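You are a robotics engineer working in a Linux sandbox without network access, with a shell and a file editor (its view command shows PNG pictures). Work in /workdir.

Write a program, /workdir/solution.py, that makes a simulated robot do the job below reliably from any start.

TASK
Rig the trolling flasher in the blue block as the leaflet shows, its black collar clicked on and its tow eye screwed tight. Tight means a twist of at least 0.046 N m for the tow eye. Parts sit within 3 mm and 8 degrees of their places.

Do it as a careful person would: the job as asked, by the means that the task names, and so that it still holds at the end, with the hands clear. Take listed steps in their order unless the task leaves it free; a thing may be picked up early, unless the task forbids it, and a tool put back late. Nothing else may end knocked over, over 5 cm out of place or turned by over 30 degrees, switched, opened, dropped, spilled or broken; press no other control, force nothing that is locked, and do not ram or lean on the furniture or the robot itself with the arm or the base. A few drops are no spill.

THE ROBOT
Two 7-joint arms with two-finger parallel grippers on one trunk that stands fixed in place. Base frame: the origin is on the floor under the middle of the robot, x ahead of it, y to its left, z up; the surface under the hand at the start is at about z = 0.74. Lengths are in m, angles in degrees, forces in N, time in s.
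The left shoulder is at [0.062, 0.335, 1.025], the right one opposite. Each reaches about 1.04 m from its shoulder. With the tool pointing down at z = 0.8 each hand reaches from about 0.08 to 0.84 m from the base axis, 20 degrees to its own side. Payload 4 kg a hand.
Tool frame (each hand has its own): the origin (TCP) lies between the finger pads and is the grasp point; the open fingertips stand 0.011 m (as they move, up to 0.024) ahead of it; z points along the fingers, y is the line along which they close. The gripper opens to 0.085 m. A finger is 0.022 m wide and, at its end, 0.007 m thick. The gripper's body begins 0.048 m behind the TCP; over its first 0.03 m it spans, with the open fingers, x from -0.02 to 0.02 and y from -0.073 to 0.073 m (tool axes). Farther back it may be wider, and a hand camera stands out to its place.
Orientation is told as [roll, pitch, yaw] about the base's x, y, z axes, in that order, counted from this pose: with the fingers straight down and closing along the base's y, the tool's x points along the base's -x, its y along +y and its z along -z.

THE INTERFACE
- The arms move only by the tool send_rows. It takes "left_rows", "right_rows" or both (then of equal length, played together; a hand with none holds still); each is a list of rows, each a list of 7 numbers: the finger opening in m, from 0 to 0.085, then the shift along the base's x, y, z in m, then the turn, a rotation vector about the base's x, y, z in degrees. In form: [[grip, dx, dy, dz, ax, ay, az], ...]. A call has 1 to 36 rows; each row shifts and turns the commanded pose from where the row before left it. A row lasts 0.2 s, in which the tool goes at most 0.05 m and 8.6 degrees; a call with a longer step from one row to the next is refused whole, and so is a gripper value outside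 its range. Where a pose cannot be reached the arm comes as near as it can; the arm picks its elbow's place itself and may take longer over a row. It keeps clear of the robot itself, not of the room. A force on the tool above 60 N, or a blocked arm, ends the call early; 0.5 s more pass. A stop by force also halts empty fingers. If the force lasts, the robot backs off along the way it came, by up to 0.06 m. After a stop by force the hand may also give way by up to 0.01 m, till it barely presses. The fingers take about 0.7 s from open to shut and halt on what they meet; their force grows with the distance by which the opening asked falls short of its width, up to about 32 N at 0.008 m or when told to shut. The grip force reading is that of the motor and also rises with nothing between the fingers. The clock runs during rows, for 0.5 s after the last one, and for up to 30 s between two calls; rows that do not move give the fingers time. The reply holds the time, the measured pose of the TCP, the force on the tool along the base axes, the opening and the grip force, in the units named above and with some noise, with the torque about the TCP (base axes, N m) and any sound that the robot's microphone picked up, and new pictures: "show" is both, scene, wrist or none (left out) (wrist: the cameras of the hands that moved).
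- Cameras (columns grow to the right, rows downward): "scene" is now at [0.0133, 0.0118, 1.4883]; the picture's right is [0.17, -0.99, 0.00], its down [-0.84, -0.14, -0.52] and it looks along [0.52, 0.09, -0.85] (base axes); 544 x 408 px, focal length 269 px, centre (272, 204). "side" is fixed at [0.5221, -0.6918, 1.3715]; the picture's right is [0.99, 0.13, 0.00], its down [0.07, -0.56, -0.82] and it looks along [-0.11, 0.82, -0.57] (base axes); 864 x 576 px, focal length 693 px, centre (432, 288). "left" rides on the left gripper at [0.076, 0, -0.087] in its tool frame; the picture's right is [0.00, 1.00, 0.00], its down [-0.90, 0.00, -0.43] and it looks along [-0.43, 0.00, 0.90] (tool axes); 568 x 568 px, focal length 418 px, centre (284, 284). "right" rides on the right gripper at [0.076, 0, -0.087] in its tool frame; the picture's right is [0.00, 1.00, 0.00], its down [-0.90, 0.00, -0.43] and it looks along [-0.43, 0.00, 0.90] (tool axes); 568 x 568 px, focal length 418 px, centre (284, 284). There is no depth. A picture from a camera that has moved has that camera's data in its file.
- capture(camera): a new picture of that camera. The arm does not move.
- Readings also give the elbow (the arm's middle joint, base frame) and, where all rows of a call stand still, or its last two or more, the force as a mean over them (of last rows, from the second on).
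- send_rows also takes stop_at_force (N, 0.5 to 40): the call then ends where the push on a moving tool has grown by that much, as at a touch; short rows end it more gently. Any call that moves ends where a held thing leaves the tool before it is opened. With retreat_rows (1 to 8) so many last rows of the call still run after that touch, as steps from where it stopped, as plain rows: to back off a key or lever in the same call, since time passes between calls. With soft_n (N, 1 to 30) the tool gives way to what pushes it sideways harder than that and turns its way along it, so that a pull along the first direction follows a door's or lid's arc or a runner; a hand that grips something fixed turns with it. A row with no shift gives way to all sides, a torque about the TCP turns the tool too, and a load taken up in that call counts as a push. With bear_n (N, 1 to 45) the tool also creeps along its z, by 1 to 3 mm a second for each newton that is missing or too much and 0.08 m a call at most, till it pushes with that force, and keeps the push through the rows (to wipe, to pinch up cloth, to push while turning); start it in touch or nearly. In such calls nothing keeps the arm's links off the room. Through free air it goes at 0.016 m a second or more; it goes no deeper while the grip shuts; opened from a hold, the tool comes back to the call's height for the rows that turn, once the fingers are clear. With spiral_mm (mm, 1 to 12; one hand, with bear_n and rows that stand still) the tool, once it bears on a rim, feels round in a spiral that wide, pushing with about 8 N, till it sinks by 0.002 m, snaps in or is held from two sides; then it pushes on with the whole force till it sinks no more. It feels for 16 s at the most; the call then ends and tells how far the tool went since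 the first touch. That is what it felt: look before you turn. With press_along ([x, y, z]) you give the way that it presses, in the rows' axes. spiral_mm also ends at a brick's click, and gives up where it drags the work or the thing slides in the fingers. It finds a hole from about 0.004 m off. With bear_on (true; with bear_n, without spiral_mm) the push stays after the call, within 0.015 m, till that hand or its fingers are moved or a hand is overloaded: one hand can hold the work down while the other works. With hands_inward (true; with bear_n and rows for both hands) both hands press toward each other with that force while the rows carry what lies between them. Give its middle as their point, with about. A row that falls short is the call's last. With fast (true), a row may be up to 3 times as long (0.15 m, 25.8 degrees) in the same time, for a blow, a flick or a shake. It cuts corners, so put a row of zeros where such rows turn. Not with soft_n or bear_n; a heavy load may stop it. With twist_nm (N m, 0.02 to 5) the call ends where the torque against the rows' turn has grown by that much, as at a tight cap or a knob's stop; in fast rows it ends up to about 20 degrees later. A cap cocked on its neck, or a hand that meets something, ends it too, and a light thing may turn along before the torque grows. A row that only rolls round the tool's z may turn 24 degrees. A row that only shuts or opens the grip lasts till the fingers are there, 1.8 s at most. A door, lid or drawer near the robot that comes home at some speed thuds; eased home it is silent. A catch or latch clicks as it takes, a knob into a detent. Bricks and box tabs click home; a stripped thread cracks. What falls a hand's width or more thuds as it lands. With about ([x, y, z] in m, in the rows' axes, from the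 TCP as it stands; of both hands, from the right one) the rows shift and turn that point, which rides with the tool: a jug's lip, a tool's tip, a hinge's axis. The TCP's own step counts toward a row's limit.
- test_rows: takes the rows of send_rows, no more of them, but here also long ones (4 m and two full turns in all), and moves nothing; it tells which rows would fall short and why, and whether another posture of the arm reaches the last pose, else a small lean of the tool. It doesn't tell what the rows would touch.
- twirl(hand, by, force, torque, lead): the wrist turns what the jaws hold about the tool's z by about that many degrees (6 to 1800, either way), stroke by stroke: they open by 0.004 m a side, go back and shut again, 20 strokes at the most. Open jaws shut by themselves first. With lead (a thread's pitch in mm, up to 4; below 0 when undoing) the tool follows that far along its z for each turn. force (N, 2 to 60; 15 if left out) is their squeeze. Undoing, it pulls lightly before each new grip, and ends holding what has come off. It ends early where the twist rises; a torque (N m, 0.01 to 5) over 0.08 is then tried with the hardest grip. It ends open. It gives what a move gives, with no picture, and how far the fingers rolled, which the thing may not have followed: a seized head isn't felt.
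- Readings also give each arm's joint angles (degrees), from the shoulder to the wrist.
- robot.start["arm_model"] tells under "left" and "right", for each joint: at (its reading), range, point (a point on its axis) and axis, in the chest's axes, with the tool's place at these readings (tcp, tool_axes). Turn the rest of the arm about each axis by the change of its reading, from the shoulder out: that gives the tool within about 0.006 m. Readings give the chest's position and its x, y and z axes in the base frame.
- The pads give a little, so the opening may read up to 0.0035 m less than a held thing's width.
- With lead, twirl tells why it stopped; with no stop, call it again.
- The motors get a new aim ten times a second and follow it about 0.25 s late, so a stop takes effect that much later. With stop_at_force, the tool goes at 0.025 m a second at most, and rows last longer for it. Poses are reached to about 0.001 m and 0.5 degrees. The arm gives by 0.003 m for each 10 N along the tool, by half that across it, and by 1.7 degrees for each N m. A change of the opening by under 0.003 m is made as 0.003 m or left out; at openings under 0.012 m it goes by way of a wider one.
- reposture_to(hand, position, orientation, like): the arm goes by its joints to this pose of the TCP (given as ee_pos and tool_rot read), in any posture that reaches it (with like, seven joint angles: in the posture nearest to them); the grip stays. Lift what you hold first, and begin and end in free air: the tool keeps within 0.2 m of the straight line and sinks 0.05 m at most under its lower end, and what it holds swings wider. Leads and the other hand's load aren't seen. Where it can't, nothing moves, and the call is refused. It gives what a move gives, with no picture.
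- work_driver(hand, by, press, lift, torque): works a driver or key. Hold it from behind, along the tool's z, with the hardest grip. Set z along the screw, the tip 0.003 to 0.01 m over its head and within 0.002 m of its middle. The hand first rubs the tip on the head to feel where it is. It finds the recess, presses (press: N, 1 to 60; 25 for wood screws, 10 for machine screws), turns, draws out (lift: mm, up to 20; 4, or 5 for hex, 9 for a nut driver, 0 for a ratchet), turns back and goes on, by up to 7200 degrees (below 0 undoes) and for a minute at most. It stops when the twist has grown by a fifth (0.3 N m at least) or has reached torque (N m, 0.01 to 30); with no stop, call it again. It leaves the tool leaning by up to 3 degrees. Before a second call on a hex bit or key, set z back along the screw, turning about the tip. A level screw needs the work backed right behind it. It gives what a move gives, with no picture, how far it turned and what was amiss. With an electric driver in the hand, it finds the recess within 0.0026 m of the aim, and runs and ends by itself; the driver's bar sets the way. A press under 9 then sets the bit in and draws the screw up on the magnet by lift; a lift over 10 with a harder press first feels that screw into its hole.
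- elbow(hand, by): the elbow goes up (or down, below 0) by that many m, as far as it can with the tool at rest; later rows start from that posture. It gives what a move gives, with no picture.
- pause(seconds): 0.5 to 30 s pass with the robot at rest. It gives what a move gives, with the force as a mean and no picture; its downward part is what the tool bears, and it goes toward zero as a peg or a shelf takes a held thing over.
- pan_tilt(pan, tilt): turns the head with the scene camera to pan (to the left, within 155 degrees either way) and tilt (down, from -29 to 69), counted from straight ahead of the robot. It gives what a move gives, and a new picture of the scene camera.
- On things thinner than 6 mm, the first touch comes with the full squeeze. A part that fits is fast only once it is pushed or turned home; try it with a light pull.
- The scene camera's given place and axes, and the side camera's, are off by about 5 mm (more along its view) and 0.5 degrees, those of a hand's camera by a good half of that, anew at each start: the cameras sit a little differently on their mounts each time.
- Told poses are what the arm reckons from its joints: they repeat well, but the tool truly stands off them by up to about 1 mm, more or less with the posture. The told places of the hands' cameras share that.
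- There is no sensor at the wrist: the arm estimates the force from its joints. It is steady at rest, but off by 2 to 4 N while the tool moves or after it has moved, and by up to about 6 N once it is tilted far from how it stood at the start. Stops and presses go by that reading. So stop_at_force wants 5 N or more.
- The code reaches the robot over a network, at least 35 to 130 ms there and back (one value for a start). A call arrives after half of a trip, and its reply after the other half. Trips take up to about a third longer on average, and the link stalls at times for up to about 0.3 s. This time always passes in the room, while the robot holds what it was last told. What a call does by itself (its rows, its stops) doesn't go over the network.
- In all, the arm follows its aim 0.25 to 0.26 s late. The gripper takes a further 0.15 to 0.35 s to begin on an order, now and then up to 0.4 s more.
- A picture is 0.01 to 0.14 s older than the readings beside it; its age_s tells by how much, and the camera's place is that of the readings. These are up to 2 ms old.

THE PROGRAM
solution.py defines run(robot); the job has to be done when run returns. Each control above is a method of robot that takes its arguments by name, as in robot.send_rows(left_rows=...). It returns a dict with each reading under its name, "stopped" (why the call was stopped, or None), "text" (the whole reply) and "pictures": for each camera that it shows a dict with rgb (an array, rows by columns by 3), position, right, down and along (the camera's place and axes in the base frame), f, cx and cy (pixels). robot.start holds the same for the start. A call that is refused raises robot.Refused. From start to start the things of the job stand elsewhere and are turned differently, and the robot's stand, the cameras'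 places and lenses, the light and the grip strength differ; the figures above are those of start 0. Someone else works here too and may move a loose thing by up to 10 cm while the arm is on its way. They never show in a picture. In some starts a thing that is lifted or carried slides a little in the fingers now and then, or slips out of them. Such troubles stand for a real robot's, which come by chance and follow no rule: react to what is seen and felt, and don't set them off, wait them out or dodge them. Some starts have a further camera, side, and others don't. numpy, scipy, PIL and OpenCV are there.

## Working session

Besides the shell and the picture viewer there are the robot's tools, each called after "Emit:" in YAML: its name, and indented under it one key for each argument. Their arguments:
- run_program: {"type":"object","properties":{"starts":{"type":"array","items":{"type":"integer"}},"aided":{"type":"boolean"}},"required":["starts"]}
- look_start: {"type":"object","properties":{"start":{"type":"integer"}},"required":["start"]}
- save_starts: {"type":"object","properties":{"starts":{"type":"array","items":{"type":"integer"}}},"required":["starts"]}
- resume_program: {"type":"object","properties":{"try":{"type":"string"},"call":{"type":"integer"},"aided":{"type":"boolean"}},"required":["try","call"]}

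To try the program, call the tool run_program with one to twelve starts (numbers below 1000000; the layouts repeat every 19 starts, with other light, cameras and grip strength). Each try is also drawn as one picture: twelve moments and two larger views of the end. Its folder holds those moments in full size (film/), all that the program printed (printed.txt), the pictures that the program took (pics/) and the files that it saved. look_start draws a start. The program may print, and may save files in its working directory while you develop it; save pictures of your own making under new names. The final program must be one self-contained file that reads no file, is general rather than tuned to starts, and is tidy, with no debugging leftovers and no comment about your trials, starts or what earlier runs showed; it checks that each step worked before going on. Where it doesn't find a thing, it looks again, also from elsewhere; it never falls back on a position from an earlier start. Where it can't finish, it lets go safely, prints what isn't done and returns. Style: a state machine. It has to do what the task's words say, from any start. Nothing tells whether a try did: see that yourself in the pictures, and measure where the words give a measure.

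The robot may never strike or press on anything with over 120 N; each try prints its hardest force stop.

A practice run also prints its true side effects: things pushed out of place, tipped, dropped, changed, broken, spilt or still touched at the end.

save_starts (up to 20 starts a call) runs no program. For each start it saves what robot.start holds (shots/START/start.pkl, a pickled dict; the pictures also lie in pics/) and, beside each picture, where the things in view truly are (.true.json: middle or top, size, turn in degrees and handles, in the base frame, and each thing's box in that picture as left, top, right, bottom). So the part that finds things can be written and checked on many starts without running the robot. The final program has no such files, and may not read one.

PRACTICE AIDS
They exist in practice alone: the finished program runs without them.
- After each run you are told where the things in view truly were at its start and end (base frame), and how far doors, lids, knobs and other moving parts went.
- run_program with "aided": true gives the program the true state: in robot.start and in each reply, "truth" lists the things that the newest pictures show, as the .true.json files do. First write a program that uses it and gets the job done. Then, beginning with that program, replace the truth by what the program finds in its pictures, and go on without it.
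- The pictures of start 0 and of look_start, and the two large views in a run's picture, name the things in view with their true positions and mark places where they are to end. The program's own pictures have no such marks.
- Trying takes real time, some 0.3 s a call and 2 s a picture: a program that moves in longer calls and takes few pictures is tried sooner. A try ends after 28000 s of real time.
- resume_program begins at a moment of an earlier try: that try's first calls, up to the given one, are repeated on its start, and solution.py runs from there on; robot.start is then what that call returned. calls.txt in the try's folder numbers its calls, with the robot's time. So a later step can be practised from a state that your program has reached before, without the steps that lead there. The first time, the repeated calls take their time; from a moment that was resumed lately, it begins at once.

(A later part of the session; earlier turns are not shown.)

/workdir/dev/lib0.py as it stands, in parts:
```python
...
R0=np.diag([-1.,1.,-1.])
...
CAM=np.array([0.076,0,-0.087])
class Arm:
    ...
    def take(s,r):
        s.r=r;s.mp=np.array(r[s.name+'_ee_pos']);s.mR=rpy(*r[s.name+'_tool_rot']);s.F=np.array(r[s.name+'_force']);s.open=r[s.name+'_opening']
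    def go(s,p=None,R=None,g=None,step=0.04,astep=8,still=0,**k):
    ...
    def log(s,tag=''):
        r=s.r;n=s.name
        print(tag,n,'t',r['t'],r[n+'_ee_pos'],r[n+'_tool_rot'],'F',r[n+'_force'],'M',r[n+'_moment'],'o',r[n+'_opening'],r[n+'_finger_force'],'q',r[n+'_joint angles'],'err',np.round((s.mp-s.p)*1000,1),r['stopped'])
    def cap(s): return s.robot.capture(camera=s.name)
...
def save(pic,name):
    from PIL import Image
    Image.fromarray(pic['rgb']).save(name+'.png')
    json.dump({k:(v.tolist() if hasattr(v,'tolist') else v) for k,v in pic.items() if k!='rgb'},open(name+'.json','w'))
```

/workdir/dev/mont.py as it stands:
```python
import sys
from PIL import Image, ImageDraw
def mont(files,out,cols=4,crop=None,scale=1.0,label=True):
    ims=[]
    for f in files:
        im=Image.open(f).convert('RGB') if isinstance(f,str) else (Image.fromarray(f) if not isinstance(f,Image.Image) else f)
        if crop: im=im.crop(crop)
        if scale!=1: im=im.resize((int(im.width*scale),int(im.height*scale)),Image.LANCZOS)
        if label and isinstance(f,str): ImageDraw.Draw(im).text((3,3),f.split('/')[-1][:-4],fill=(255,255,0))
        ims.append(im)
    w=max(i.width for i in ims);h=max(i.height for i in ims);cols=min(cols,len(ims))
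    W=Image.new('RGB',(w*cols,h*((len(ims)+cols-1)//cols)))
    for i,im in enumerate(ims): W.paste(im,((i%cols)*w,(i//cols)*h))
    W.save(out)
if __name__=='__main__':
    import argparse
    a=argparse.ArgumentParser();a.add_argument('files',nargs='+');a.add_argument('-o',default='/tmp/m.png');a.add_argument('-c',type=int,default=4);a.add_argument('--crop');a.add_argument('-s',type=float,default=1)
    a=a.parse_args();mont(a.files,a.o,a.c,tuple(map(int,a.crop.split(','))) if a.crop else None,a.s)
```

```bash
cd /workdir; cat > dev/kin.py <<'E'
class Kin:
    def __init__(s,start,name):
        m=start['arm_model'][name];s.at=np.array(m['at']);s.rng=np.array(m['range']);C=np.array(start['chest axes']).T
        o=np.array(start['chest position'])
        s.pt=np.array(m['point'])@C.T+o;s.ax=np.array(m['axis'])@C.T;s.ax/=np.linalg.norm(s.ax,axis=1)[:,None]
        s.tcp=C@np.array(m['tcp'])+o;s.T=Rot.from_matrix(C@np.array(m['tool_axes']).T).as_matrix()
        s.K=[np.array([[0,-a[2],a[1]],[a[2],0,-a[0]],[-a[1],a[0],0]]) for a in s.ax];s.K2=[k@k for k in s.K]
    def fk(s,q):
        R=np.eye(3);t=np.zeros(3);P=np.zeros((7,3));A=np.zeros((7,3));d=np.radians(q-s.at)
        for i in range(7):
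            P[i]=R@s.pt[i]+t;A[i]=R@s.ax[i]
            R=R@(np.eye(3)+np.sin(d[i])*s.K[i]+(1-np.cos(d[i]))*s.K2[i]);t=P[i]-R@s.pt[i]
        return R@s.tcp+t,R@s.T,P,A
    def ik(s,p,R,q,rest=None,n=60):
        q=np.array(q,float)
        for it in range(n):
            x,T,P,A=s.fk(q);e=np.r_[p-x,0.3*Rot.from_matrix(R@T.T).as_rotvec()]
            J=np.vstack([np.cross(A,x-P).T,0.3*A.T]);Ji=J.T@np.linalg.inv(J@J.T+1e-4*np.eye(6))
            dq=np.degrees(Ji@e)
            if rest is not None and it<n-8: dq+=(np.eye(7)-Ji@J)@((rest-q)*np.array([.02,0,.3,0,.1,0,0]))
            dq*=min(1,15/max(1e-9,np.abs(dq).max()));q=np.clip(q+dq,s.rng[:,0]+2,s.rng[:,1]-2)
            if rest is None and np.linalg.norm(e)<2e-4: break
        return q,np.linalg.norm(e)
def frame(z,x):
    z=np.array(z,float);z/=np.linalg.norm(z);x=np.array(x,float);x-=z*(x@z);x/=np.linalg.norm(x)
    return np.column_stack([x,np.cross(z,x),z])
def torpy(R): return Rot.from_matrix(R@R0.T).as_euler('xyz',degrees=True).tolist()
def hand(az,tilt):
    """camera side points to azimuth az; tilt>0 swings the fingers toward az (camera on top)"""
    return Rot.from_euler('z',az,degrees=True).as_matrix()@Rot.from_euler('y',-tilt,degrees=True).as_matrix()@np.diag([1.,-1,-1])
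def repo(A,p,R,like=None):
    k={} if like is None else dict(like=[float(v) for v in like])
    r=A.robot.reposture_to(hand=A.name,position=list(map(float,p)),orientation=torpy(R),**k);A.take(r);A.p=np.array(p,float);A.R=R;A.log('repo');return r
E
cat dev/lib0.py dev/kin.py > /tmp/k.py; cat >> /tmp/k.py <<'E'
np.set_printoptions(precision=3,suppress=True,linewidth=150)
st=pickle.load(open('/workdir/shots/0/start.pkl','rb'))
KL=Kin(st,'left');KR=Kin(st,'right')
for K in (KL,KR):
    print(K.fk(np.zeros(7)))
rest=np.array([0,30,0,100,0,50,0.])
for nm,K in (('L',KL),('R',KR)):
  for p in ([0.58,-0.076,1.0],[0.43,-0.076,1.0],[0.53,0.074,1.0],[0.48,0.074,1.0],[0.58,-0.026,1.03]):
    for az,t in ((0,0),(-45 if nm=='L' else 45,80)):
        q,e=K.ik(np.array(p),hand(az,t),rest,rest);print(nm,p,az,t,q.round(0),round(e,4))
E
python3 /tmp/k.py
```

```text
(array([0.06 , 0.329, 2.069]), array([[-1., -0.,  0.],
       [ 0., -1., -0.],
       [ 0., -0.,  1.]]), array([[0.06 , 0.33 , 0.896],
       [0.06 , 0.335, 1.025],
       [0.06 , 0.342, 1.235],
       [0.06 , 0.335, 1.445],
       [0.06 , 0.329, 1.654],
       [0.06 , 0.329, 1.76 ],
       [0.06 , 0.329, 1.927]]), array([[ 0.,  0., -1.],
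       [ 0.,  1.,  0.],
       [ 0., -0.,  1.],
       [ 0.,  1.,  0.],
       [ 0.,  0.,  1.],
       [ 0.,  1.,  0.],
       [ 0., -0.,  1.]]))
(array([ 0.06 , -0.329,  2.069]), array([[-1., -0.,  0.],
       [ 0., -1., -0.],
       [ 0., -0.,  1.]]), array([[ 0.06 , -0.33 ,  0.896],
       [ 0.06 , -0.335,  1.025],
       [ 0.06 , -0.342,  1.235],
       [ 0.06 , -0.335,  1.445],
       [ 0.06 , -0.329,  1.654],
       [ 0.06 , -0.329,  1.76 ],
       [ 0.06 , -0.329,  1.927]]), array([[ 0.,  0.,  1.],
       [ 0.,  1.,  0.],
       [ 0.,  0., -1.],
       [ 0.,  1., -0.],
       [-0., -0., -1.],
       [ 0.,  1.,  0.],
       [-0.,  0., -1.]]))
L [0.58, -0.076, 1.0] 0 0 [ 38.  56.  -0.  25.   0.  99. -38.] 0.0
L [0.58, -0.076, 1.0] -45 80 [ 30.  39.  -2. 123.  14. -62.  -3.] 0.0
L [0.43, -0.076, 1.0] 0 0 [ 47.  35.  -1.  66.   1.  79. -48.] 0.0
L [0.43, -0.076, 1.0] -45 80 [ 49.  35.  -2. 143.  -6. -80.   1.] 0.0124
L [0.53, 0.074, 1.0] 0 0 [ 28.  33.  -1.  70.   1.  77. -29.] 0.0
L [0.53, 0.074, 1.0] -45 80 [  7.  35.  -2. 142.  36. -77.  -1.] 0.0
L [0.48, 0.074, 1.0] 0 0 [ 30.  27.  -1.  80.   1.  73. -32.] 0.0
L [0.48, 0.074, 1.0] -45 80 [  8.  35.  -3. 143.  33. -84.   5.] 0.0765
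L [0.58, -0.026, 1.03] 0 0 [ 34.  49.  -1.  34.   0.  97. -34.] 0.0
L [0.58, -0.026, 1.03] -45 80 [ 23.  33.  -3. 127.  23. -61.  -6.] 0.0
R [0.58, -0.076, 1.0] 0 0 [ 26.  39.  -1.  58.   0.  83. -26.] 0.0
R [0.58, -0.076, 1.0] 45 80 [  6.  37.  -2. 133.  39. -71.  -6.] 0.0
R [0.43, -0.076, 1.0] 0 0 [ 33.  21.  -1.  89.   1.  70. -35.] 0.0
R [0.43, -0.076, 1.0] 45 80 [ 10.  34.  -5. 143.  30. -93.  11.] 0.1703
R [0.53, 0.074, 1.0] 0 0 [ 40.  47.  -1.  44.   1.  89. -41.] 0.0
R [0.53, 0.074, 1.0] 45 80 [ 35.  37.  -2. 131.   9. -68.  -1.] 0.0
R [0.48, 0.074, 1.0] 0 0 [ 43.  40.  -1.  57.   1.  83. -44.] 0.0
R [0.48, 0.074, 1.0] 45 80 [ 41.  36.  -2. 138.   2. -74.   1.] 0.0
R [0.58, -0.026, 1.03] 0 0 [ 30.  43.  -1.  45.   0.  91. -30.] 0.0
R [0.58, -0.026, 1.03] 45 80 [ 14.  32.  -2. 130.  32. -64.  -8.] 0.0
```

```bash
cd /workdir; cat > dev/e3.py <<'E'
def run(robot):
    L=Arm(robot,'left');Rt=Arm(robot,'right')
    KL=Kin(robot.start,'left');KR=Kin(robot.start,'right');rest=np.array([0,30,0,100,0,50,0.])
    p=np.array([0.5,0.05,0.92]);R=hand(90,90)
    repo(Rt,[0.45,-0.2,1.0],hand(45,0),rest)
    Rt.go([0.5,0.0,0.95],hand(75,60));Rt.log()
    Rt.go(p,R);Rt.log()
    RL=hand(-90,25.6)
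    cam=np.array([0.5,-0.04,1.24])
    repo(L,[0.45,0.25,1.15],hand(-45,0),rest)
    L.go(cam-RL@CAM,RL);L.log()
    for roll in (0,90):
        for g in (0.085,0.028,0.0):
            Rt.go(R=Rot.from_euler('y',roll,degrees=True).as_matrix()@R,g=g,still=6);Rt.log()
            if roll==0 or g==0.028: save(L.cap()['pictures']['left'],f'h_{roll}_{int(g*1000)}')
            if roll==0: save(Rt.cap()['pictures']['right'],f'o_{roll}_{int(g*1000)}')
    Rt.go(R=Rot.from_euler('y',180,degrees=True).as_matrix()@R,g=0.014,still=6) if 0 else None
    save(robot.capture(camera='side')['pictures']['side'],'side')
E
cat dev/lib0.py dev/kin.py dev/e3.py > solution.py
```

```text
(no output)
```

Emit:
run_program:
  starts: [0]
  aided: true

```text
start 0: the program ran to its end; ended at 42 s after 19 calls; force stops 0; side effects: none; picture: runs/005_start0/film.png
truly, at the start (base frame, m): keel weight middle [0.462, 0.298, 0.766], turned -41.0 degrees; green rig bead middle [0.575, 0.446, 0.746], turned -15.0 degrees; star bush middle [0.433, 0.359, 0.767], turned -77.0 degrees; disc star middle [0.54, 0.35, 0.779], turned -90.0 degrees; red rig bead middle [0.397, 0.446, 0.746], turned -178.0 degrees; leaf carrier middle [0.536, 0.213, 0.775], turned -64.0 degrees; core tube middle [0.575, -0.065, 0.783], turned -90.0 degrees; rotor leaf middle [0.561, -0.125, 0.804], turned 0.0 degrees; rotor leaf middle [0.561, -0.17, 0.804], turned 0.0 degrees; rotor leaf middle [0.561, -0.215, 0.804], turned 0.0 degrees; rotor leaf middle [0.561, -0.26, 0.804], turned 0.0 degrees; leaf hood middle [0.34, 0.059, 0.767], turned -125.0 degrees; red rig bead middle [0.416, -0.028, 0.763], turned 78.0 degrees; nose cone middle [0.39, -0.16, 0.766], turned -90.0 degrees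; green rig bead middle [0.619, -0.07, 0.763], turned 88.0 degrees; flasher shaft middle [0.45, 0.074, 0.772], turned 0.0 degrees
truly, at the end (base frame, m): keel weight middle [0.462, 0.298, 0.766], turned -41.0 degrees; star bush middle [0.433, 0.359, 0.767], turned -77.0 degrees; disc star middle [0.54, 0.35, 0.779], turned -90.0 degrees; leaf carrier middle [0.536, 0.213, 0.775], turned -64.0 degrees; core tube middle [0.575, -0.065, 0.783], turned -90.0 degrees; rotor leaf middle [0.561, -0.125, 0.804], turned 0.0 degrees; rotor leaf middle [0.561, -0.17, 0.804], turned 0.0 degrees; rotor leaf middle [0.561, -0.215, 0.804], turned 0.0 degrees; rotor leaf middle [0.561, -0.26, 0.804], turned 0.0 degrees; leaf hood middle [0.34, 0.059, 0.767], turned -125.0 degrees; red rig bead middle [0.416, -0.028, 0.763], turned 78.0 degrees; nose cone middle [0.39, -0.16, 0.766], turned -90.0 degrees; green rig bead middle [0.619, -0.07, 0.763], turned 88.0 degrees; flasher shaft middle [0.45, 0.074, 0.772], turned 0.0 degrees; star collar middle [0.361, 0.366, 0.762], turned -118.0 degrees; tow eye middle [0.603, -0.163, 0.764], turned -116.0 degrees
repo right t 6.6 [0.4504, -0.2001, 1.0001] [-0.2, 0.0, -134.9] F [0.9, 0.9, 1.5] M [-0.22, 0.33, 0.15] o 0.0852 0.1 q [3.7, 17.9, -19.2, 94.9, 6.1, 68.2, 20.8] err [ 0.4 -0.1  0.1] None
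 right t 9.0 [0.5006, 0.0002, 0.9504] [0.2, 59.7, -104.8] F [2.7, -0.3, 2.6] M [-0.16, 0.34, 0.34] o 0.0852 0.2 q [-31.6, 57.0, -70.0, 117.1, -23.0, 1.9, 89.9] err [0.6 0.2 0.4] None
 right t 10.6 [0.5001, 0.0497, 0.9191] [-176.9, 90.0, 93.0] F [3.0, -1.5, 4.7] M [-0.59, 0.13, 0.51] o 0.0852 0.1 q [-32.1, 101.9, -81.0, 103.0, -5.0, 18.4, 109.5] err [ 0.1 -0.3 -0.9] None
repo left t 20.4 [0.4498, 0.2495, 1.1499] [-0.2, -0.1, 135.0] F [-0.8, 0.1, 0.2] M [-0.09, -0.06, 0.01] o 0.0852 0.0 q [14.6, 11.5, 3.9, 74.5, -0.6, 94.1, 34.2] err [-0.2 -0.5 -0.1] None
 left t 22.5 [0.4992, -0.0095, 1.1289] [-0.1, 25.7, 90.0] F [-0.2, -0.3, -0.9] M [-0.12, 0.0, 0.02] o 0.0852 0.0 q [18.1, 24.5, -11.6, 66.2, -18.1, 77.7, 63.8] err [-0.8 -0.4  0.2] None
 right t 24.5 [0.5009, 0.0499, 0.9193] [-128.6, 90.0, 141.3] F [2.5, -1.3, 4.1] M [-0.61, 0.2, 0.44] o 0.0852 0.0 q [-32.0, 101.8, -81.0, 102.9, -5.0, 18.3, 109.4] err [ 0.9 -0.1 -0.7] None
 right t 28.0 [0.5008, 0.0499, 0.9193] [-128.2, 90.0, 141.7] F [2.5, -1.1, 4.3] M [-0.65, 0.17, 0.44] o 0.028 0.2 q [-32.0, 101.8, -81.0, 102.9, -5.0, 18.3, 109.4] err [ 0.8 -0.1 -0.7] None
 right t 31.1 [0.5008, 0.0499, 0.9193] [-126.5, 90.0, 143.4] F [2.4, -1.1, 4.1] M [-0.62, 0.2, 0.47] o 0.0 25.4 q [-32.0, 101.8, -81.0, 102.9, -5.0, 18.3, 109.4] err [ 0.8 -0.1 -0.7] None
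 right t 35.9 [0.5006, 0.0496, 0.9196] [-90.1, -0.1, 179.9] F [2.8, -0.4, 4.1] M [-0.5, 0.24, 0.39] o 0.0848 0.1 q [-29.7, 91.3, -69.0, 103.1, -45.7, 25.1, 54.7] err [ 0.6 -0.4 -0.4] None
 right t 38.9 [0.5006, 0.0496, 0.9196] [-90.1, -0.1, 179.9] F [2.8, -0.3, 4.3] M [-0.49, 0.24, 0.39] o 0.028 0.0 q [-29.7, 91.3, -69.0, 103.1, -45.7, 25.1, 54.7] err [ 0.6 -0.4 -0.4] None
 right t 41.8 [0.5006, 0.0496, 0.9196] [-90.1, -0.1, 179.9] F [2.6, -0.4, 4.0] M [-0.49, 0.23, 0.38] o 0.0 25.7 q [-29.7, 91.3, -68.9, 103.1, -45.7, 25.1, 54.7] err [ 0.6 -0.4 -0.4] None
```

```bash
cd /workdir/runs/005_start0; python3 ../../dev/mont.py h_*.png o_0_28.png o_0_0.png -c 3
```

```text
(no output)
```

View /tmp/m.png

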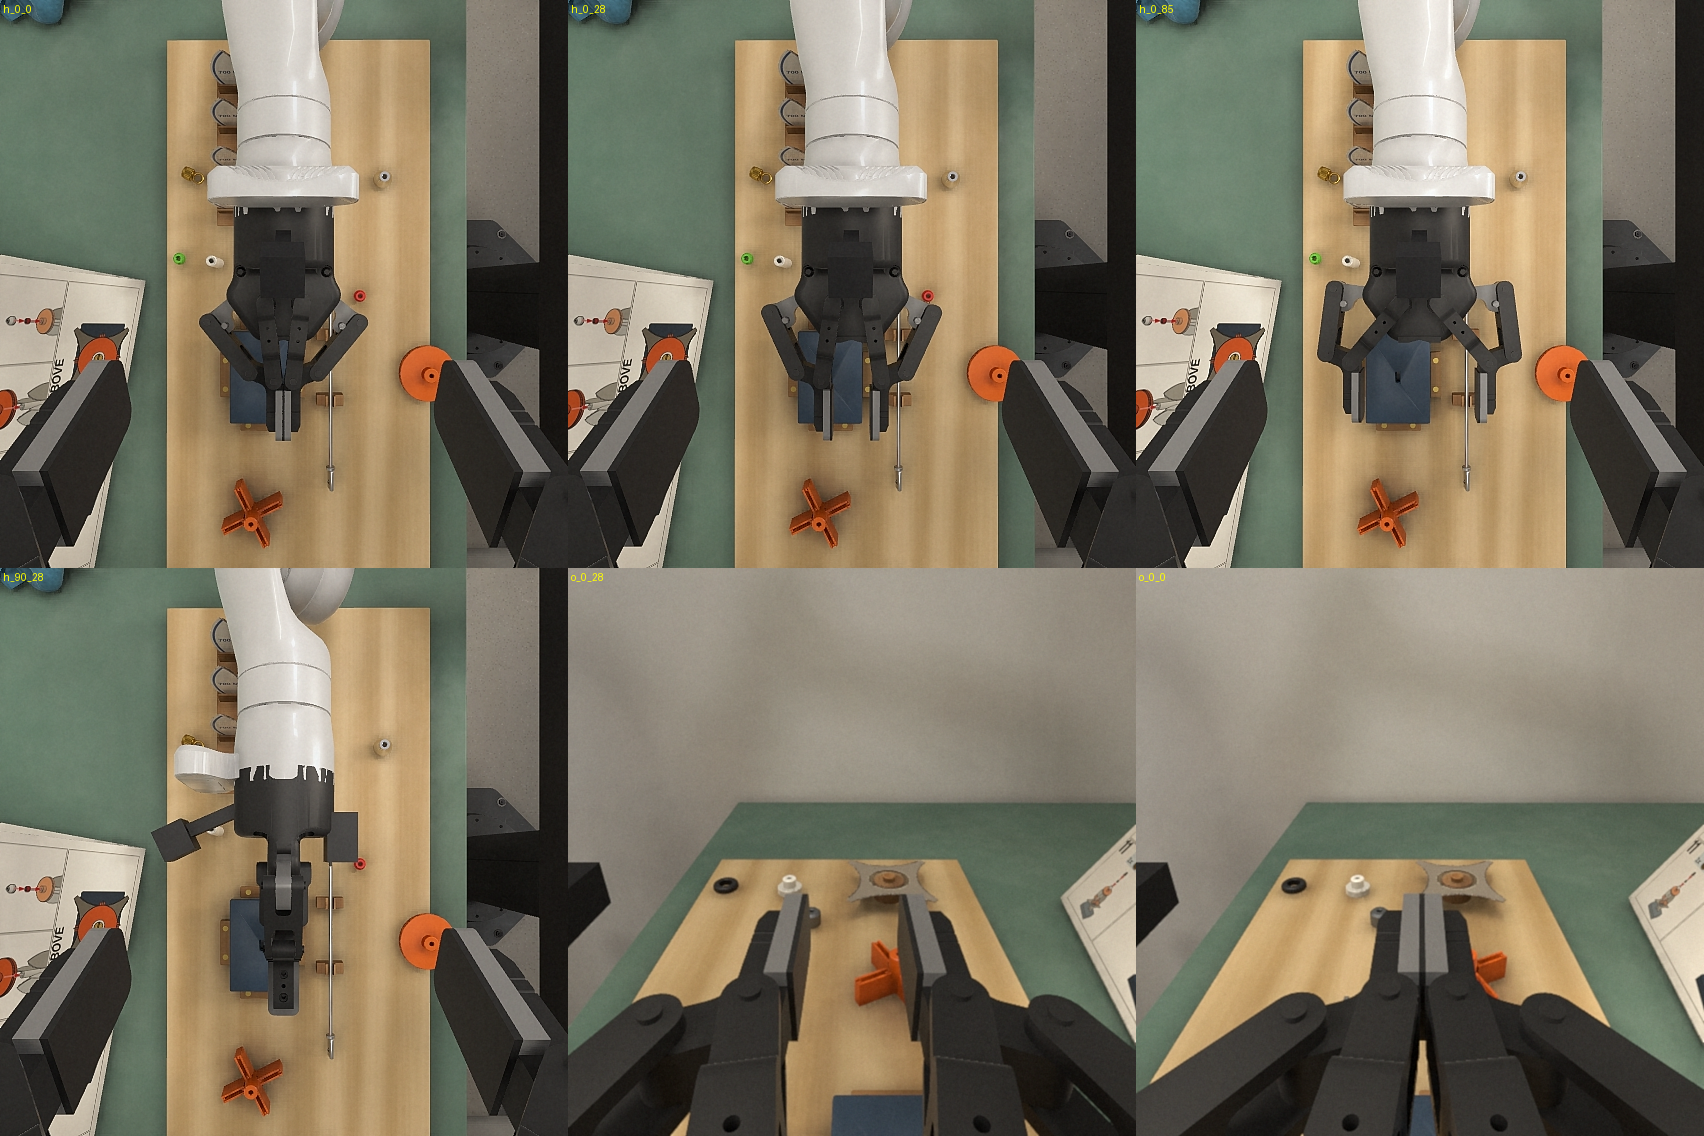

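```bash
cd /workdir
python3 - <<'E'
import sys;sys.path.insert(0,'dev')
from mont import mont
from PIL import Image
import numpy as np
def g(f,c,s=3):
    im=Image.open(f).convert('RGB').crop(c);a=(np.array(im)/255.)**0.6*255
    return Image.fromarray(a.astype('uint8')).resize((im.width*s,im.height*s),Image.BICUBIC)
mont([g('runs/003_start0/a_bush.png',(0,340,160,568)),g('runs/003_start0/a_cone.png',(0,340,160,568)),g('runs/005_start0/o_0_28.png',(170,310,330,538)),g('runs/005_start0/o_0_0.png',(204,310,364,538))],'/tmp/m.png')
E
```

```text
(no output)
```

View /tmp/m.png

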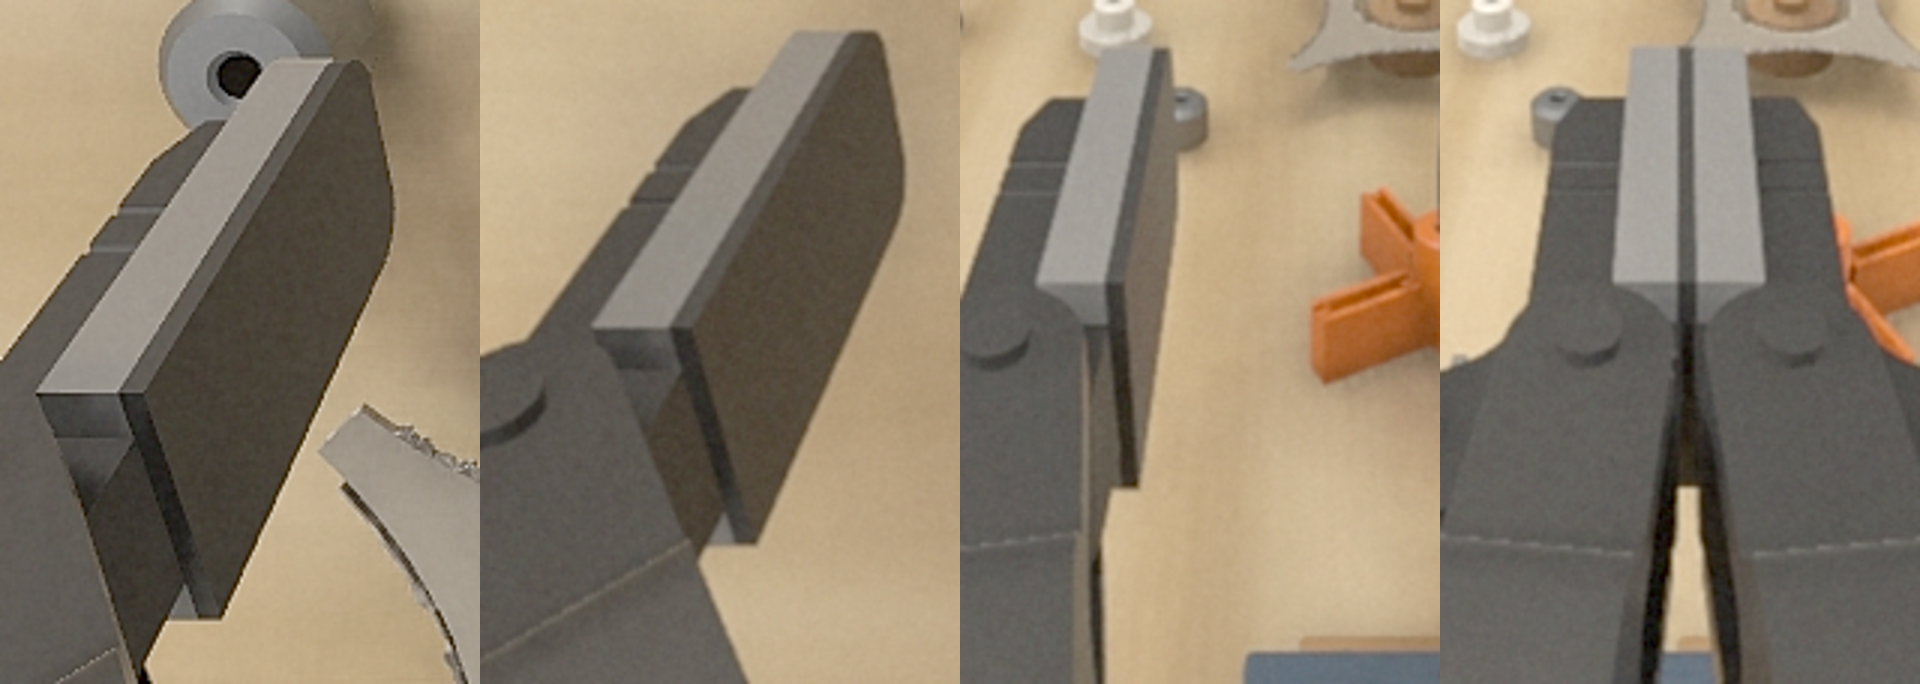

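```bash
cd /workdir; cat > dev/v0.py <<'E'
import numpy as np, cv2, json, pickle
from scipy.spatial.transform import Rotation as Rot
from PIL import Image
np.set_printoptions(precision=3,suppress=True,linewidth=160)
_a=np.arctan2(0.4318,0.902)
CAM_POS=np.array([0.076,0,-0.087])
CAM_AXES=np.array([[0,1,0],[-np.cos(_a),0,-np.sin(_a)],[-np.sin(_a),0,np.cos(_a)]]).T
def load(f):
    d=json.load(open(f+'.json'));d['rgb']=np.array(Image.open(f+'.png').convert('RGB'));return d
def turn(v): return Rot.from_rotvec(v).as_matrix()
def unit(v): return v/np.maximum(np.linalg.norm(v,axis=-1,keepdims=True),1e-12)
def project(P,pos,R,f,c):
    Q=(P-pos)@R
    return Q[...,:2]/Q[...,2:]*f+c
def sample(img,uv):
    s=uv.shape[:-1];uv=uv.reshape(s[0],-1,2).astype(np.float32)
    return cv2.remap(img,uv[...,0],uv[...,1],cv2.INTER_LINEAR,borderMode=cv2.BORDER_REPLICATE).reshape(*s,-1)
def seg(a,b,n):
    a=np.array(a,float);b=np.array(b,float);t=(np.arange(n)+.5)/n
    return a+t[:,None]*(b-a),np.tile(unit(b-a),(n,1))
def edges(img,uv,nrm,w,pol=None):
    s=np.arange(-w-1,w+1.01,0.5);tan=nrm@np.array([[0,1],[-1,0]])
    pr=sum(sample(img,uv[:,None]+s[None,:,None]*nrm[:,None]+k*tan[:,None]) for k in(-1.5,0,1.5))/3
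    d=pr[:,2:]-pr[:,:-2];s=s[1:-1]
    g=np.linalg.norm(d,axis=2)
    if pol is not None: g=np.where(pol[:,None]==0,g,np.maximum(0,d.sum(2)*pol[:,None]/3**.5))
    peak=(g[:,1:-1]>=g[:,:-2])&(g[:,1:-1]>g[:,2:])
    sc=np.where(peak,np.sqrt(g[:,1:-1])*np.exp(-.5*(s[1:-1]/w)**2),0);k=sc.argmax(1)+1;i=np.arange(len(uv))
    a,b,c=g[i,k-1],g[i,k],g[i,k+1]
    off=s[k]+0.5*np.clip(0.5*(a-c)/np.minimum(a-2*b+c,-1e-6),-.5,.5)
    return off,np.where(sc.max(1)>0,b,0)
E
cat > /tmp/f1.py <<'E'
import sys;sys.path.insert(0,'/workdir/dev')
from v0 import *
from scipy.optimize import least_squares
from mont import mont
G0=dict(y=.0426,rub=.00125,out=.0062,tip=.0110,rear=-.0265,hw=.011,tipe=.0098)
def fing(G):
    L=[]
    for s in(1,-1):
        y=G['y'];hw=G['hw']
        # (a, b, n, brighter side direction)
        for a,b,n,br in [((hw,y+G['rub'],G['rear']+.002),(hw,y+G['rub'],.005),14,(0,1,0)),
                  ((hw,y+G['out'],G['rear']+.002),(hw,y+G['out'],-.008),8,(0,-1,0)),
                  ((hw,y+.002,G['rear']),(hw,y+.0055,G['rear']),6,(0,0,1)),
                  ((-hw,y,G['rear']+.002),(-hw,y,.005),14,(0,-1,0)),
                  ((-.006,y,G['tip']),(.005,y,G['tip']),8,(0,-1,0)),
                  ((hw-.001,y+.0005,G['tipe']),(hw-.001,y+.005,G['tipe']),6,(0,0,0))]:
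            P,T=seg(a,b,n);m=np.array([1,s,1]);L.append((P*m,T*m,np.tile(np.array(br)*m,(n,1))))
    return [np.vstack(x) for x in zip(*L)]
f=417.7;c=np.array([283.5,283.5])
def pr(P,x): return project(P,CAM_POS+x[:3],CAM_AXES@turn(x[3:]),f,c)
def geo(G,x):
    P,T,B=fing(G);uv=pr(P,x);t=unit(pr(P+T*1e-4,x)-uv);n=t@np.array([[0,1],[-1,0]])
    pol=np.sign(np.round(((pr(P+B*1e-4,x)-uv)*n).sum(1),6));return uv,n,pol
def calib(rgb,G):
    img=cv2.GaussianBlur((rgb/255.).astype(np.float32)**0.6,(0,0),0.7)
    gray=cv2.GaussianBlur(img.mean(2),(0,0),1.5);gr=np.dstack([cv2.Sobel(gray,-1,1,0),cv2.Sobel(gray,-1,0,1)])/8
    uv,n,pol=geo(G,np.zeros(6));sh=np.stack(np.meshgrid(np.arange(-36,37,1.5),np.arange(-36,37,1.5)),-1).reshape(-1,2)
    tgt=uv.copy();h=len(uv)//2
    for sl in(slice(0,h),slice(h,None)):
        g=(sample(gr,uv[sl][:,None]+sh)*n[sl][:,None]).sum(2)*pol[sl][:,None]
        tgt[sl]+=sh[np.clip(g,-.02,.02).mean(0).argmax()]
    P=fing(G)[0];sig=np.r_[[.003]*3,[.006]*3]
    x=least_squares(lambda x:np.r_[(pr(P,x)-tgt).ravel()/10,x/sig],np.zeros(6),x_scale=sig).x
    for w in(5,3,2,2):
        uv,n,pol=geo(G,x);off,st=edges(img,uv,n,w,pol);tgt=uv+n*off[:,None];wt=np.clip(st/.02,0,1)
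        for it in range(3):
            r=((pr(P,x)-tgt)*n).sum(1);ww=wt/np.sqrt(1+(r/(w/4))**2)
            x=least_squares(lambda x:np.r_[((pr(P,x)-tgt)*n).sum(1)*ww/.6,x/sig],x,x_scale=sig).x
    return x,tgt,n,ww
ims=[]
for s in range(19):
    d=pickle.load(open(f'/workdir/shots/{s}/start.pkl','rb'))
    ims+=[d['pictures'][h]['rgb'] for h in('left','right')]
G=dict(G0);keys=['rub','out','tip','rear','tipe','hw']
for rep in range(3):
    res=[calib(im,G) for im in ims]
    def fun(v):
        G2={**G,**dict(zip(keys,v[:len(keys)]))};P=fing(G2)[0];X=v[len(keys):].reshape(-1,6)
        return np.concatenate([np.r_[((pr(P,x)-r[1])*r[2]).sum(1)*r[3]/.6,x/np.r_[[.002]*3,[.005]*3]] for x,r in zip(X,res)])
    o=least_squares(fun,np.r_[[G[k] for k in keys],np.ravel([r[0] for r in res])],x_scale=1e-3,max_nfev=6)
    G.update(zip(keys,o.x[:len(keys)]));print({k:round(v*1000,2) for k,v in G.items()})
X=np.array([r[0] for r in res])*np.r_[[1000]*3,[57.3]*3];print(X[:8]);print('mean',X.mean(0),'sd',X.std(0),'max',abs(X).max(0))
P=fing(G)[0];E=np.array([((pr(P,r[0])-r[1])*r[2]).sum(1) for r in res]);print(np.median(abs(E),1));print(np.median(E,0))
E
python3 /tmp/f1.py
```

```text
{'y': 42.6, 'rub': np.float64(1.23), 'out': np.float64(6.31), 'tip': np.float64(10.7), 'rear': np.float64(-26.94), 'hw': np.float64(11.1), 'tipe': np.float64(8.86)}
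{'y': 42.6, 'rub': np.float64(1.29), 'out': np.float64(6.39), 'tip': np.float64(10.42), 'rear': np.float64(-27.16), 'hw': np.float64(11.07), 'tipe': np.float64(8.16)}
{'y': 42.6, 'rub': np.float64(1.28), 'out': np.float64(6.39), 'tip': np.float64(10.35), 'rear': np.float64(-27.24), 'hw': np.float64(11.07), 'tipe': np.float64(7.93)}
[[-1.626  0.615  6.074  0.092 -0.119 -0.068]
 [-0.741 -0.768  0.005  0.219  0.015 -0.137]
 [ 0.484 -0.209  1.618  0.06  -0.056  0.167]
 [ 0.47   0.221 -1.321 -0.03   0.218  0.167]
 [ 0.086 -0.195 -1.261  0.002  0.289 -0.135]
 [ 2.248  1.845 -0.446  0.133 -0.185 -0.071]
 [-1.007 -0.293 -0.699 -0.031 -0.054 -0.184]
 [ 1.227 -0.702  0.09   0.266 -0.099 -0.138]]
mean [ 0.094  0.049 -0.026  0.158 -0.012 -0.013] sd [2.005 1.393 3.178 0.152 0.184 0.192] max [5.902 3.35  6.074 0.494 0.507 0.635]
[0.235 0.157 0.109 0.201 0.122 0.182 0.195 0.156 0.129 0.129 0.114 0.225 0.391 0.159 0.085 0.221 0.13  0.13  0.156 0.12  0.105 0.126 0.1   0.106 0.11  0.094
 0.154 0.1   0.222 0.198 0.144 0.087 0.109 0.189 0.109 0.187 0.262 0.207]
[-0.024  0.003  0.004 -0.028 -0.038 -0.009 -0.06  -0.068 -0.059 -0.051 -0.072 -0.055 -0.063 -0.074  0.028  0.006 -0.006 -0.016 -0.005 -0.086 -0.041 -0.064
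  0.357  0.341  0.339  0.33   0.338  0.348  0.08   0.084  0.047  0.05   0.053  0.055  0.03  -0.028 -0.037 -0.056 -0.03  -0.069 -0.068 -0.068  0.158  0.141
  0.15   0.15   0.154  0.152  0.169  0.163  0.321  0.213 -0.006  0.404  0.402  0.402  0.033  0.027  0.039  0.044  0.052  0.018  0.032  0.036  0.033  0.022
  0.014  0.019  0.038  0.038 -0.03  -0.003 -0.009 -0.038 -0.048  0.005  0.079  0.038 -0.313 -0.306 -0.295 -0.293 -0.29  -0.294 -0.031 -0.026 -0.037  0.003
 -0.001  0.037  0.032  0.063  0.031  0.055  0.086  0.115  0.087  0.079 -0.177 -0.179 -0.198 -0.196 -0.157 -0.221 -0.203 -0.219 -0.334 -0.159 -0.133 -0.458
 -0.473 -0.432]
```

```bash
cd /workdir; mkdir -p src; python3 - <<'E'
import pickle,numpy as np
from scipy.spatial.transform import Rotation as Rot
A=[];P=[]
for s in range(19):
    d=pickle.load(open(f'/workdir/shots/{s}/start.pkl','rb'))
    for h in('left','right'):
        R=Rot.from_euler('xyz',d[h+'_tool_rot'],degrees=True).as_matrix()@np.diag([-1,1,-1.]);p=d['pictures'][h]
        A.append(R.T@p['along']);P.append(R.T@(p['position']-np.array(d[h+'_ee_pos'])))
print(np.mean(A,0),np.std(A,0),np.mean(P,0),np.std(P,0))
E
cat > src/a_geom.py <<'E'
"""Rigs the trolling flasher in the blue block, in the order of its leaflet."""
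import cv2
import numpy as np
from scipy.spatial.transform import Rotation

MM = 0.001
UP = np.array([0.0, 0.0, 1.0])
FINGERS_DOWN = np.diag([-1.0, 1.0, -1.0])
QUARTER = np.array([[0.0, 1.0], [-1.0, 0.0]])


class Trouble(Exception):
    """A step did not work out."""


# ---------------------------------------------------------------- geometry

def unit(v):
    v = np.asarray(v, float)
    return v / np.maximum(np.linalg.norm(v, axis=-1, keepdims=True), 1e-12)


def norm(v):
    return np.linalg.norm(v, axis=-1)


def turn(rotvec):
    """Rotation matrix of a rotation vector in radians."""
    x, y, z = rotvec
    angle = np.sqrt(x * x + y * y + z * z) + 1e-15
    k = np.array([[0, -z, y], [z, 0, -x], [-y, x, 0]]) / angle
    return np.eye(3) + np.sin(angle) * k + (1 - np.cos(angle)) * k @ k


def rotvec(R):
    return Rotation.from_matrix(R).as_rotvec()


def spin(degrees):
    return turn(UP * np.radians(degrees))


def heading(degrees):
    return spin(degrees)[:, 0]


def azimuth(v):
    return np.degrees(np.arctan2(v[1], v[0]))


def wrap(degrees, period=360.0):
    return (degrees + period / 2) % period - period / 2


def lean(axis):
    """Angle between an axis and the vertical, in degrees."""
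    return np.degrees(np.arccos(np.clip(axis[2], -1, 1)))


def swing(a, b):
    """Shortest rotation that takes direction a to direction b."""
    a, b = unit(a), unit(b)
    normal = np.cross(a, b)
    if norm(normal) < 1e-9:
        normal = np.cross(a, [0.6, 0.8, 0.0] if abs(a[2]) > 0.5 else UP) * 1e-9
    return turn(unit(normal) * np.arctan2(norm(normal), a @ b))


def hand(az, tilt):
    """Tool axes with the camera side toward az; tilt swings the fingers that way, camera on top."""
    return spin(az) @ turn([0, -np.radians(tilt), 0]) @ np.diag([1.0, -1.0, -1.0])


def hand_angles(R):
    az = azimuth(R[:, 1]) + 90
    return wrap(az), np.degrees(np.arctan2(R[:, 2] @ heading(az), -R[2, 2]))


def at_height(p, z):
    return np.array([p[0], p[1], z])


class Pose:
    """Place and axes of a frame."""

    def __init__(self, p=(0, 0, 0), R=None):
        self.p = np.array(p, float)
        self.R = np.eye(3) if R is None else np.array(R, float)

    def __call__(self, points):
        return np.asarray(points) @ self.R.T + self.p

    def __matmul__(self, other):
        return Pose(self(other.p), self.R @ other.R)

    def local(self, points):
        return (np.asarray(points) - self.p) @ self.R

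    def inverse(self):
        return Pose(-self.p @ self.R, self.R.T)

    def shifted(self, by):
        return Pose(self.p + by, self.R)

    def nudged(self, x):
        return Pose(self.p + x[:3], turn(x[3:]) @ self.R)

    @property
    def axis(self):
        return self.R[:, 2]

    @property
    def yaw(self):
        return azimuth(self.R[:, 0])
E
cat > /tmp/f2.py <<'E'
import sys;sys.path.insert(0,'/workdir/dev')
exec(open('/tmp/f1.py').read().split('G=dict(G0)')[0])
G=dict(y=.0426,rub=.00128,out=.00639,tip=.0107,rear=-.0268,hw=.011,tipe=.0083);keys=['rub','out','rear','tipe','hw','tip']
res=[calib(im,G) for im in ims]
for rep in range(2):
  for it in range(3):
    v=np.r_[[G[k] for k in keys],np.ravel([r[0] for r in res])]
    def blk(g,x,r): return np.r_[((pr(fing({**G,**dict(zip(keys,g))})[0],x)-r[1])*r[2]).sum(1)*r[3]/.3,x/np.r_[[.0025]*3,[.0035]*3]]
    nk=len(keys);H=np.zeros((len(v),len(v)));b=np.zeros(len(v))
    for i,r in enumerate(res):
        idx=np.r_[:nk,nk+6*i:nk+6*i+6];z=v[idx];r0=blk(z[:nk],z[nk:],r)
        J=np.array([(blk((z+e)[:nk],(z+e)[nk:],r)-r0)/1e-6 for e in np.eye(len(z))*1e-6]).T
        H[np.ix_(idx,idx)]+=J.T@J;b[idx]+=J.T@r0
    v=v-np.linalg.solve(H,b);G.update(zip(keys,v[:nk]));res=[(v[nk+6*i:nk+6*i+6],*r[1:]) for i,r in enumerate(res)]
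  print({k:round(float(v)*1000,2) for k,v in G.items()});res=[calib(im,G) for im in ims]
X=np.array([r[0] for r in res])*np.r_[[1000]*3,[57.3]*3];print('mean',X.mean(0),'sd',X.std(0),'max',abs(X).max(0))
P=fing(G)[0];E=np.array([((pr(P,r[0])-r[1])*r[2]).sum(1) for r in res]);print(np.median(abs(E),1));print(np.median(E,0)[:56])
E
python3 /tmp/f2.py
```

```text
[-4.30555339e-01  6.80654034e-05  9.02578846e-01] [0.00126523 0.00087005 0.00061114] [ 7.63142384e-02  2.09730075e-06 -8.65833650e-02] [0.00032912 0.0003181  0.00035538]
{'y': 42.6, 'rub': 1.34, 'out': 6.45, 'tip': 10.37, 'rear': -27.14, 'hw': 11.02, 'tipe': 8.03}
{'y': 42.6, 'rub': 1.36, 'out': 6.47, 'tip': 10.4, 'rear': -27.1, 'hw': 11.02, 'tipe': 8.1}
mean [ 0.262  0.052  0.03   0.059 -0.007 -0.004] sd [2.003 1.406 3.206 0.149 0.191 0.18 ] max [5.858 3.392 6.152 0.368 0.513 0.547]
[0.144 0.115 0.062 0.144 0.067 0.116 0.093 0.121 0.054 0.086 0.057 0.167 0.319 0.123 0.056 0.122 0.077 0.059 0.111 0.092 0.057 0.093 0.064 0.077 0.052 0.088
 0.131 0.049 0.132 0.114 0.068 0.056 0.105 0.043 0.045 0.142 0.179 0.13 ]
[-0.021 -0.009  0.021 -0.026 -0.015  0.005 -0.03  -0.017 -0.012 -0.008  0.007  0.005  0.056  0.012 -0.002 -0.005 -0.011 -0.012 -0.011 -0.052 -0.009 -0.029
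  0.029  0.023  0.016  0.011  0.015  0.021  0.093  0.09   0.032  0.055  0.043  0.069  0.028  0.029  0.004  0.031  0.02  -0.033 -0.012 -0.009 -0.018 -0.027
 -0.024 -0.012 -0.014 -0.002 -0.005  0.009  0.025 -0.146 -0.354  0.091  0.102  0.102]
```

```bash
cd /workdir; python3 - <<'E'
import re,json,numpy as np
from scipy.spatial.transform import Rotation as Rot
np.set_printoptions(precision=2,suppress=True)
L=open('runs/003_start0/printed.txt').read().splitlines();seen=set()
for l in L:
    m=re.match(r'(\w+) (\w+) t \S+ (\[.*?\]) (\[.*?\])',l)
    if not m: continue
    n=m[1];pre='b_' if eval(m[4])[1]<0 else 'a_'
    p=json.load(open(f'runs/003_start0/{pre}{n}.json'))
    R=Rot.from_euler('xyz',eval(m[4]),degrees=True).as_matrix()@np.diag([-1,1,-1.])
    print(m[2],R.T@(np.array(p['position'])-eval(m[3]))*1000,R.T@p['along']*1000,R.T@p['right']*1000)
E
```

```text
left [ 76.15  -0.4  -87.16] [-431.67    0.6   902.01] [  -0.28 1000.     -0.9 ]
left [ 75.98  -0.2  -86.9 ] [-431.86    0.2   901.96] [  -0.77 1000.     -0.62]
left [ 76.01  -0.5  -86.99] [-431.69    0.    902.11] [  -0.98 1000.     -0.57]
left [ 75.91   0.2  -87.02] [-431.57    0.2   902.04] [  -0.89 1000.     -0.55]
left [ 75.86  -0.1  -87.24] [-431.38   -0.2   902.09] [  -1.26 1000.     -0.34]
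left [ 75.93   0.01 -86.7 ] [-431.38   -0.08  902.09] [  -0.05 1000.     -0.01]
left [ 76.17  -0.29 -86.84] [-431.69    0.22  902.11] [   0.1  1000.     -0.18]
left [ 76.23  -0.25 -87.45] [-431.5    -0.87  902.16] [  -1.41 1000.      0.44]
left [ 76.08   0.04 -86.87] [-431.88   -0.64  901.95] [  -0.9  1000.      0.21]
left [ 76.02  -0.3  -86.95] [-431.94    0.4   901.87] [   0.19 1000.     -0.25]
left [ 75.97  -0.31 -86.67] [-431.61   -1.51  902.  ] [  -1.02 1000.      1.07]
left [ 75.95  -0.06 -86.17] [-431.49   -0.44  902.17] [  -0.95 1000.      0.12]
left [ 76.11  -0.   -86.65] [-431.75   -1.51  901.98] [  -0.91 1000.      1.23]
right [ 76.28   0.36 -86.09] [-430.82   -0.86  902.34] [  -0.86 1000.      0.48]
right [ 76.24   0.16 -86.31] [-430.94   -0.96  902.41] [  -0.98 1000.      0.55]
right [ 76.48   0.56 -86.15] [-432.33   -0.76  901.71] [  -1.02 1000.      0.33]
right [ 76.61   0.36 -86.22] [-432.42   -0.76  901.68] [  -1.12 1000.01    0.3 ]
right [ 76.41   0.46 -86.27] [-431.97   -0.66  901.91] [  -1.   1000.01    0.23]
right [ 76.43   0.06 -85.96] [-432.35   -0.86  901.81] [  -0.95 1000.      0.45]
right [ 76.82  -0.04 -86.62] [-432.44    0.07  901.64] [   0.22 1000.     -0.  ]
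right [ 76.57   0.26 -86.45] [-432.1     0.17  901.77] [  -0.09 1000.     -0.27]
right [ 76.96   0.25 -86.49] [-432.14   -0.73  901.84] [  -0.28 1000.      0.65]
right [ 76.7    0.35 -86.68] [-431.8    -0.23  901.97] [  -0.13 1000.      0.17]
right [ 76.7    0.35 -86.68] [-431.86    0.17  901.89] [   0.2  1000.     -0.06]
```

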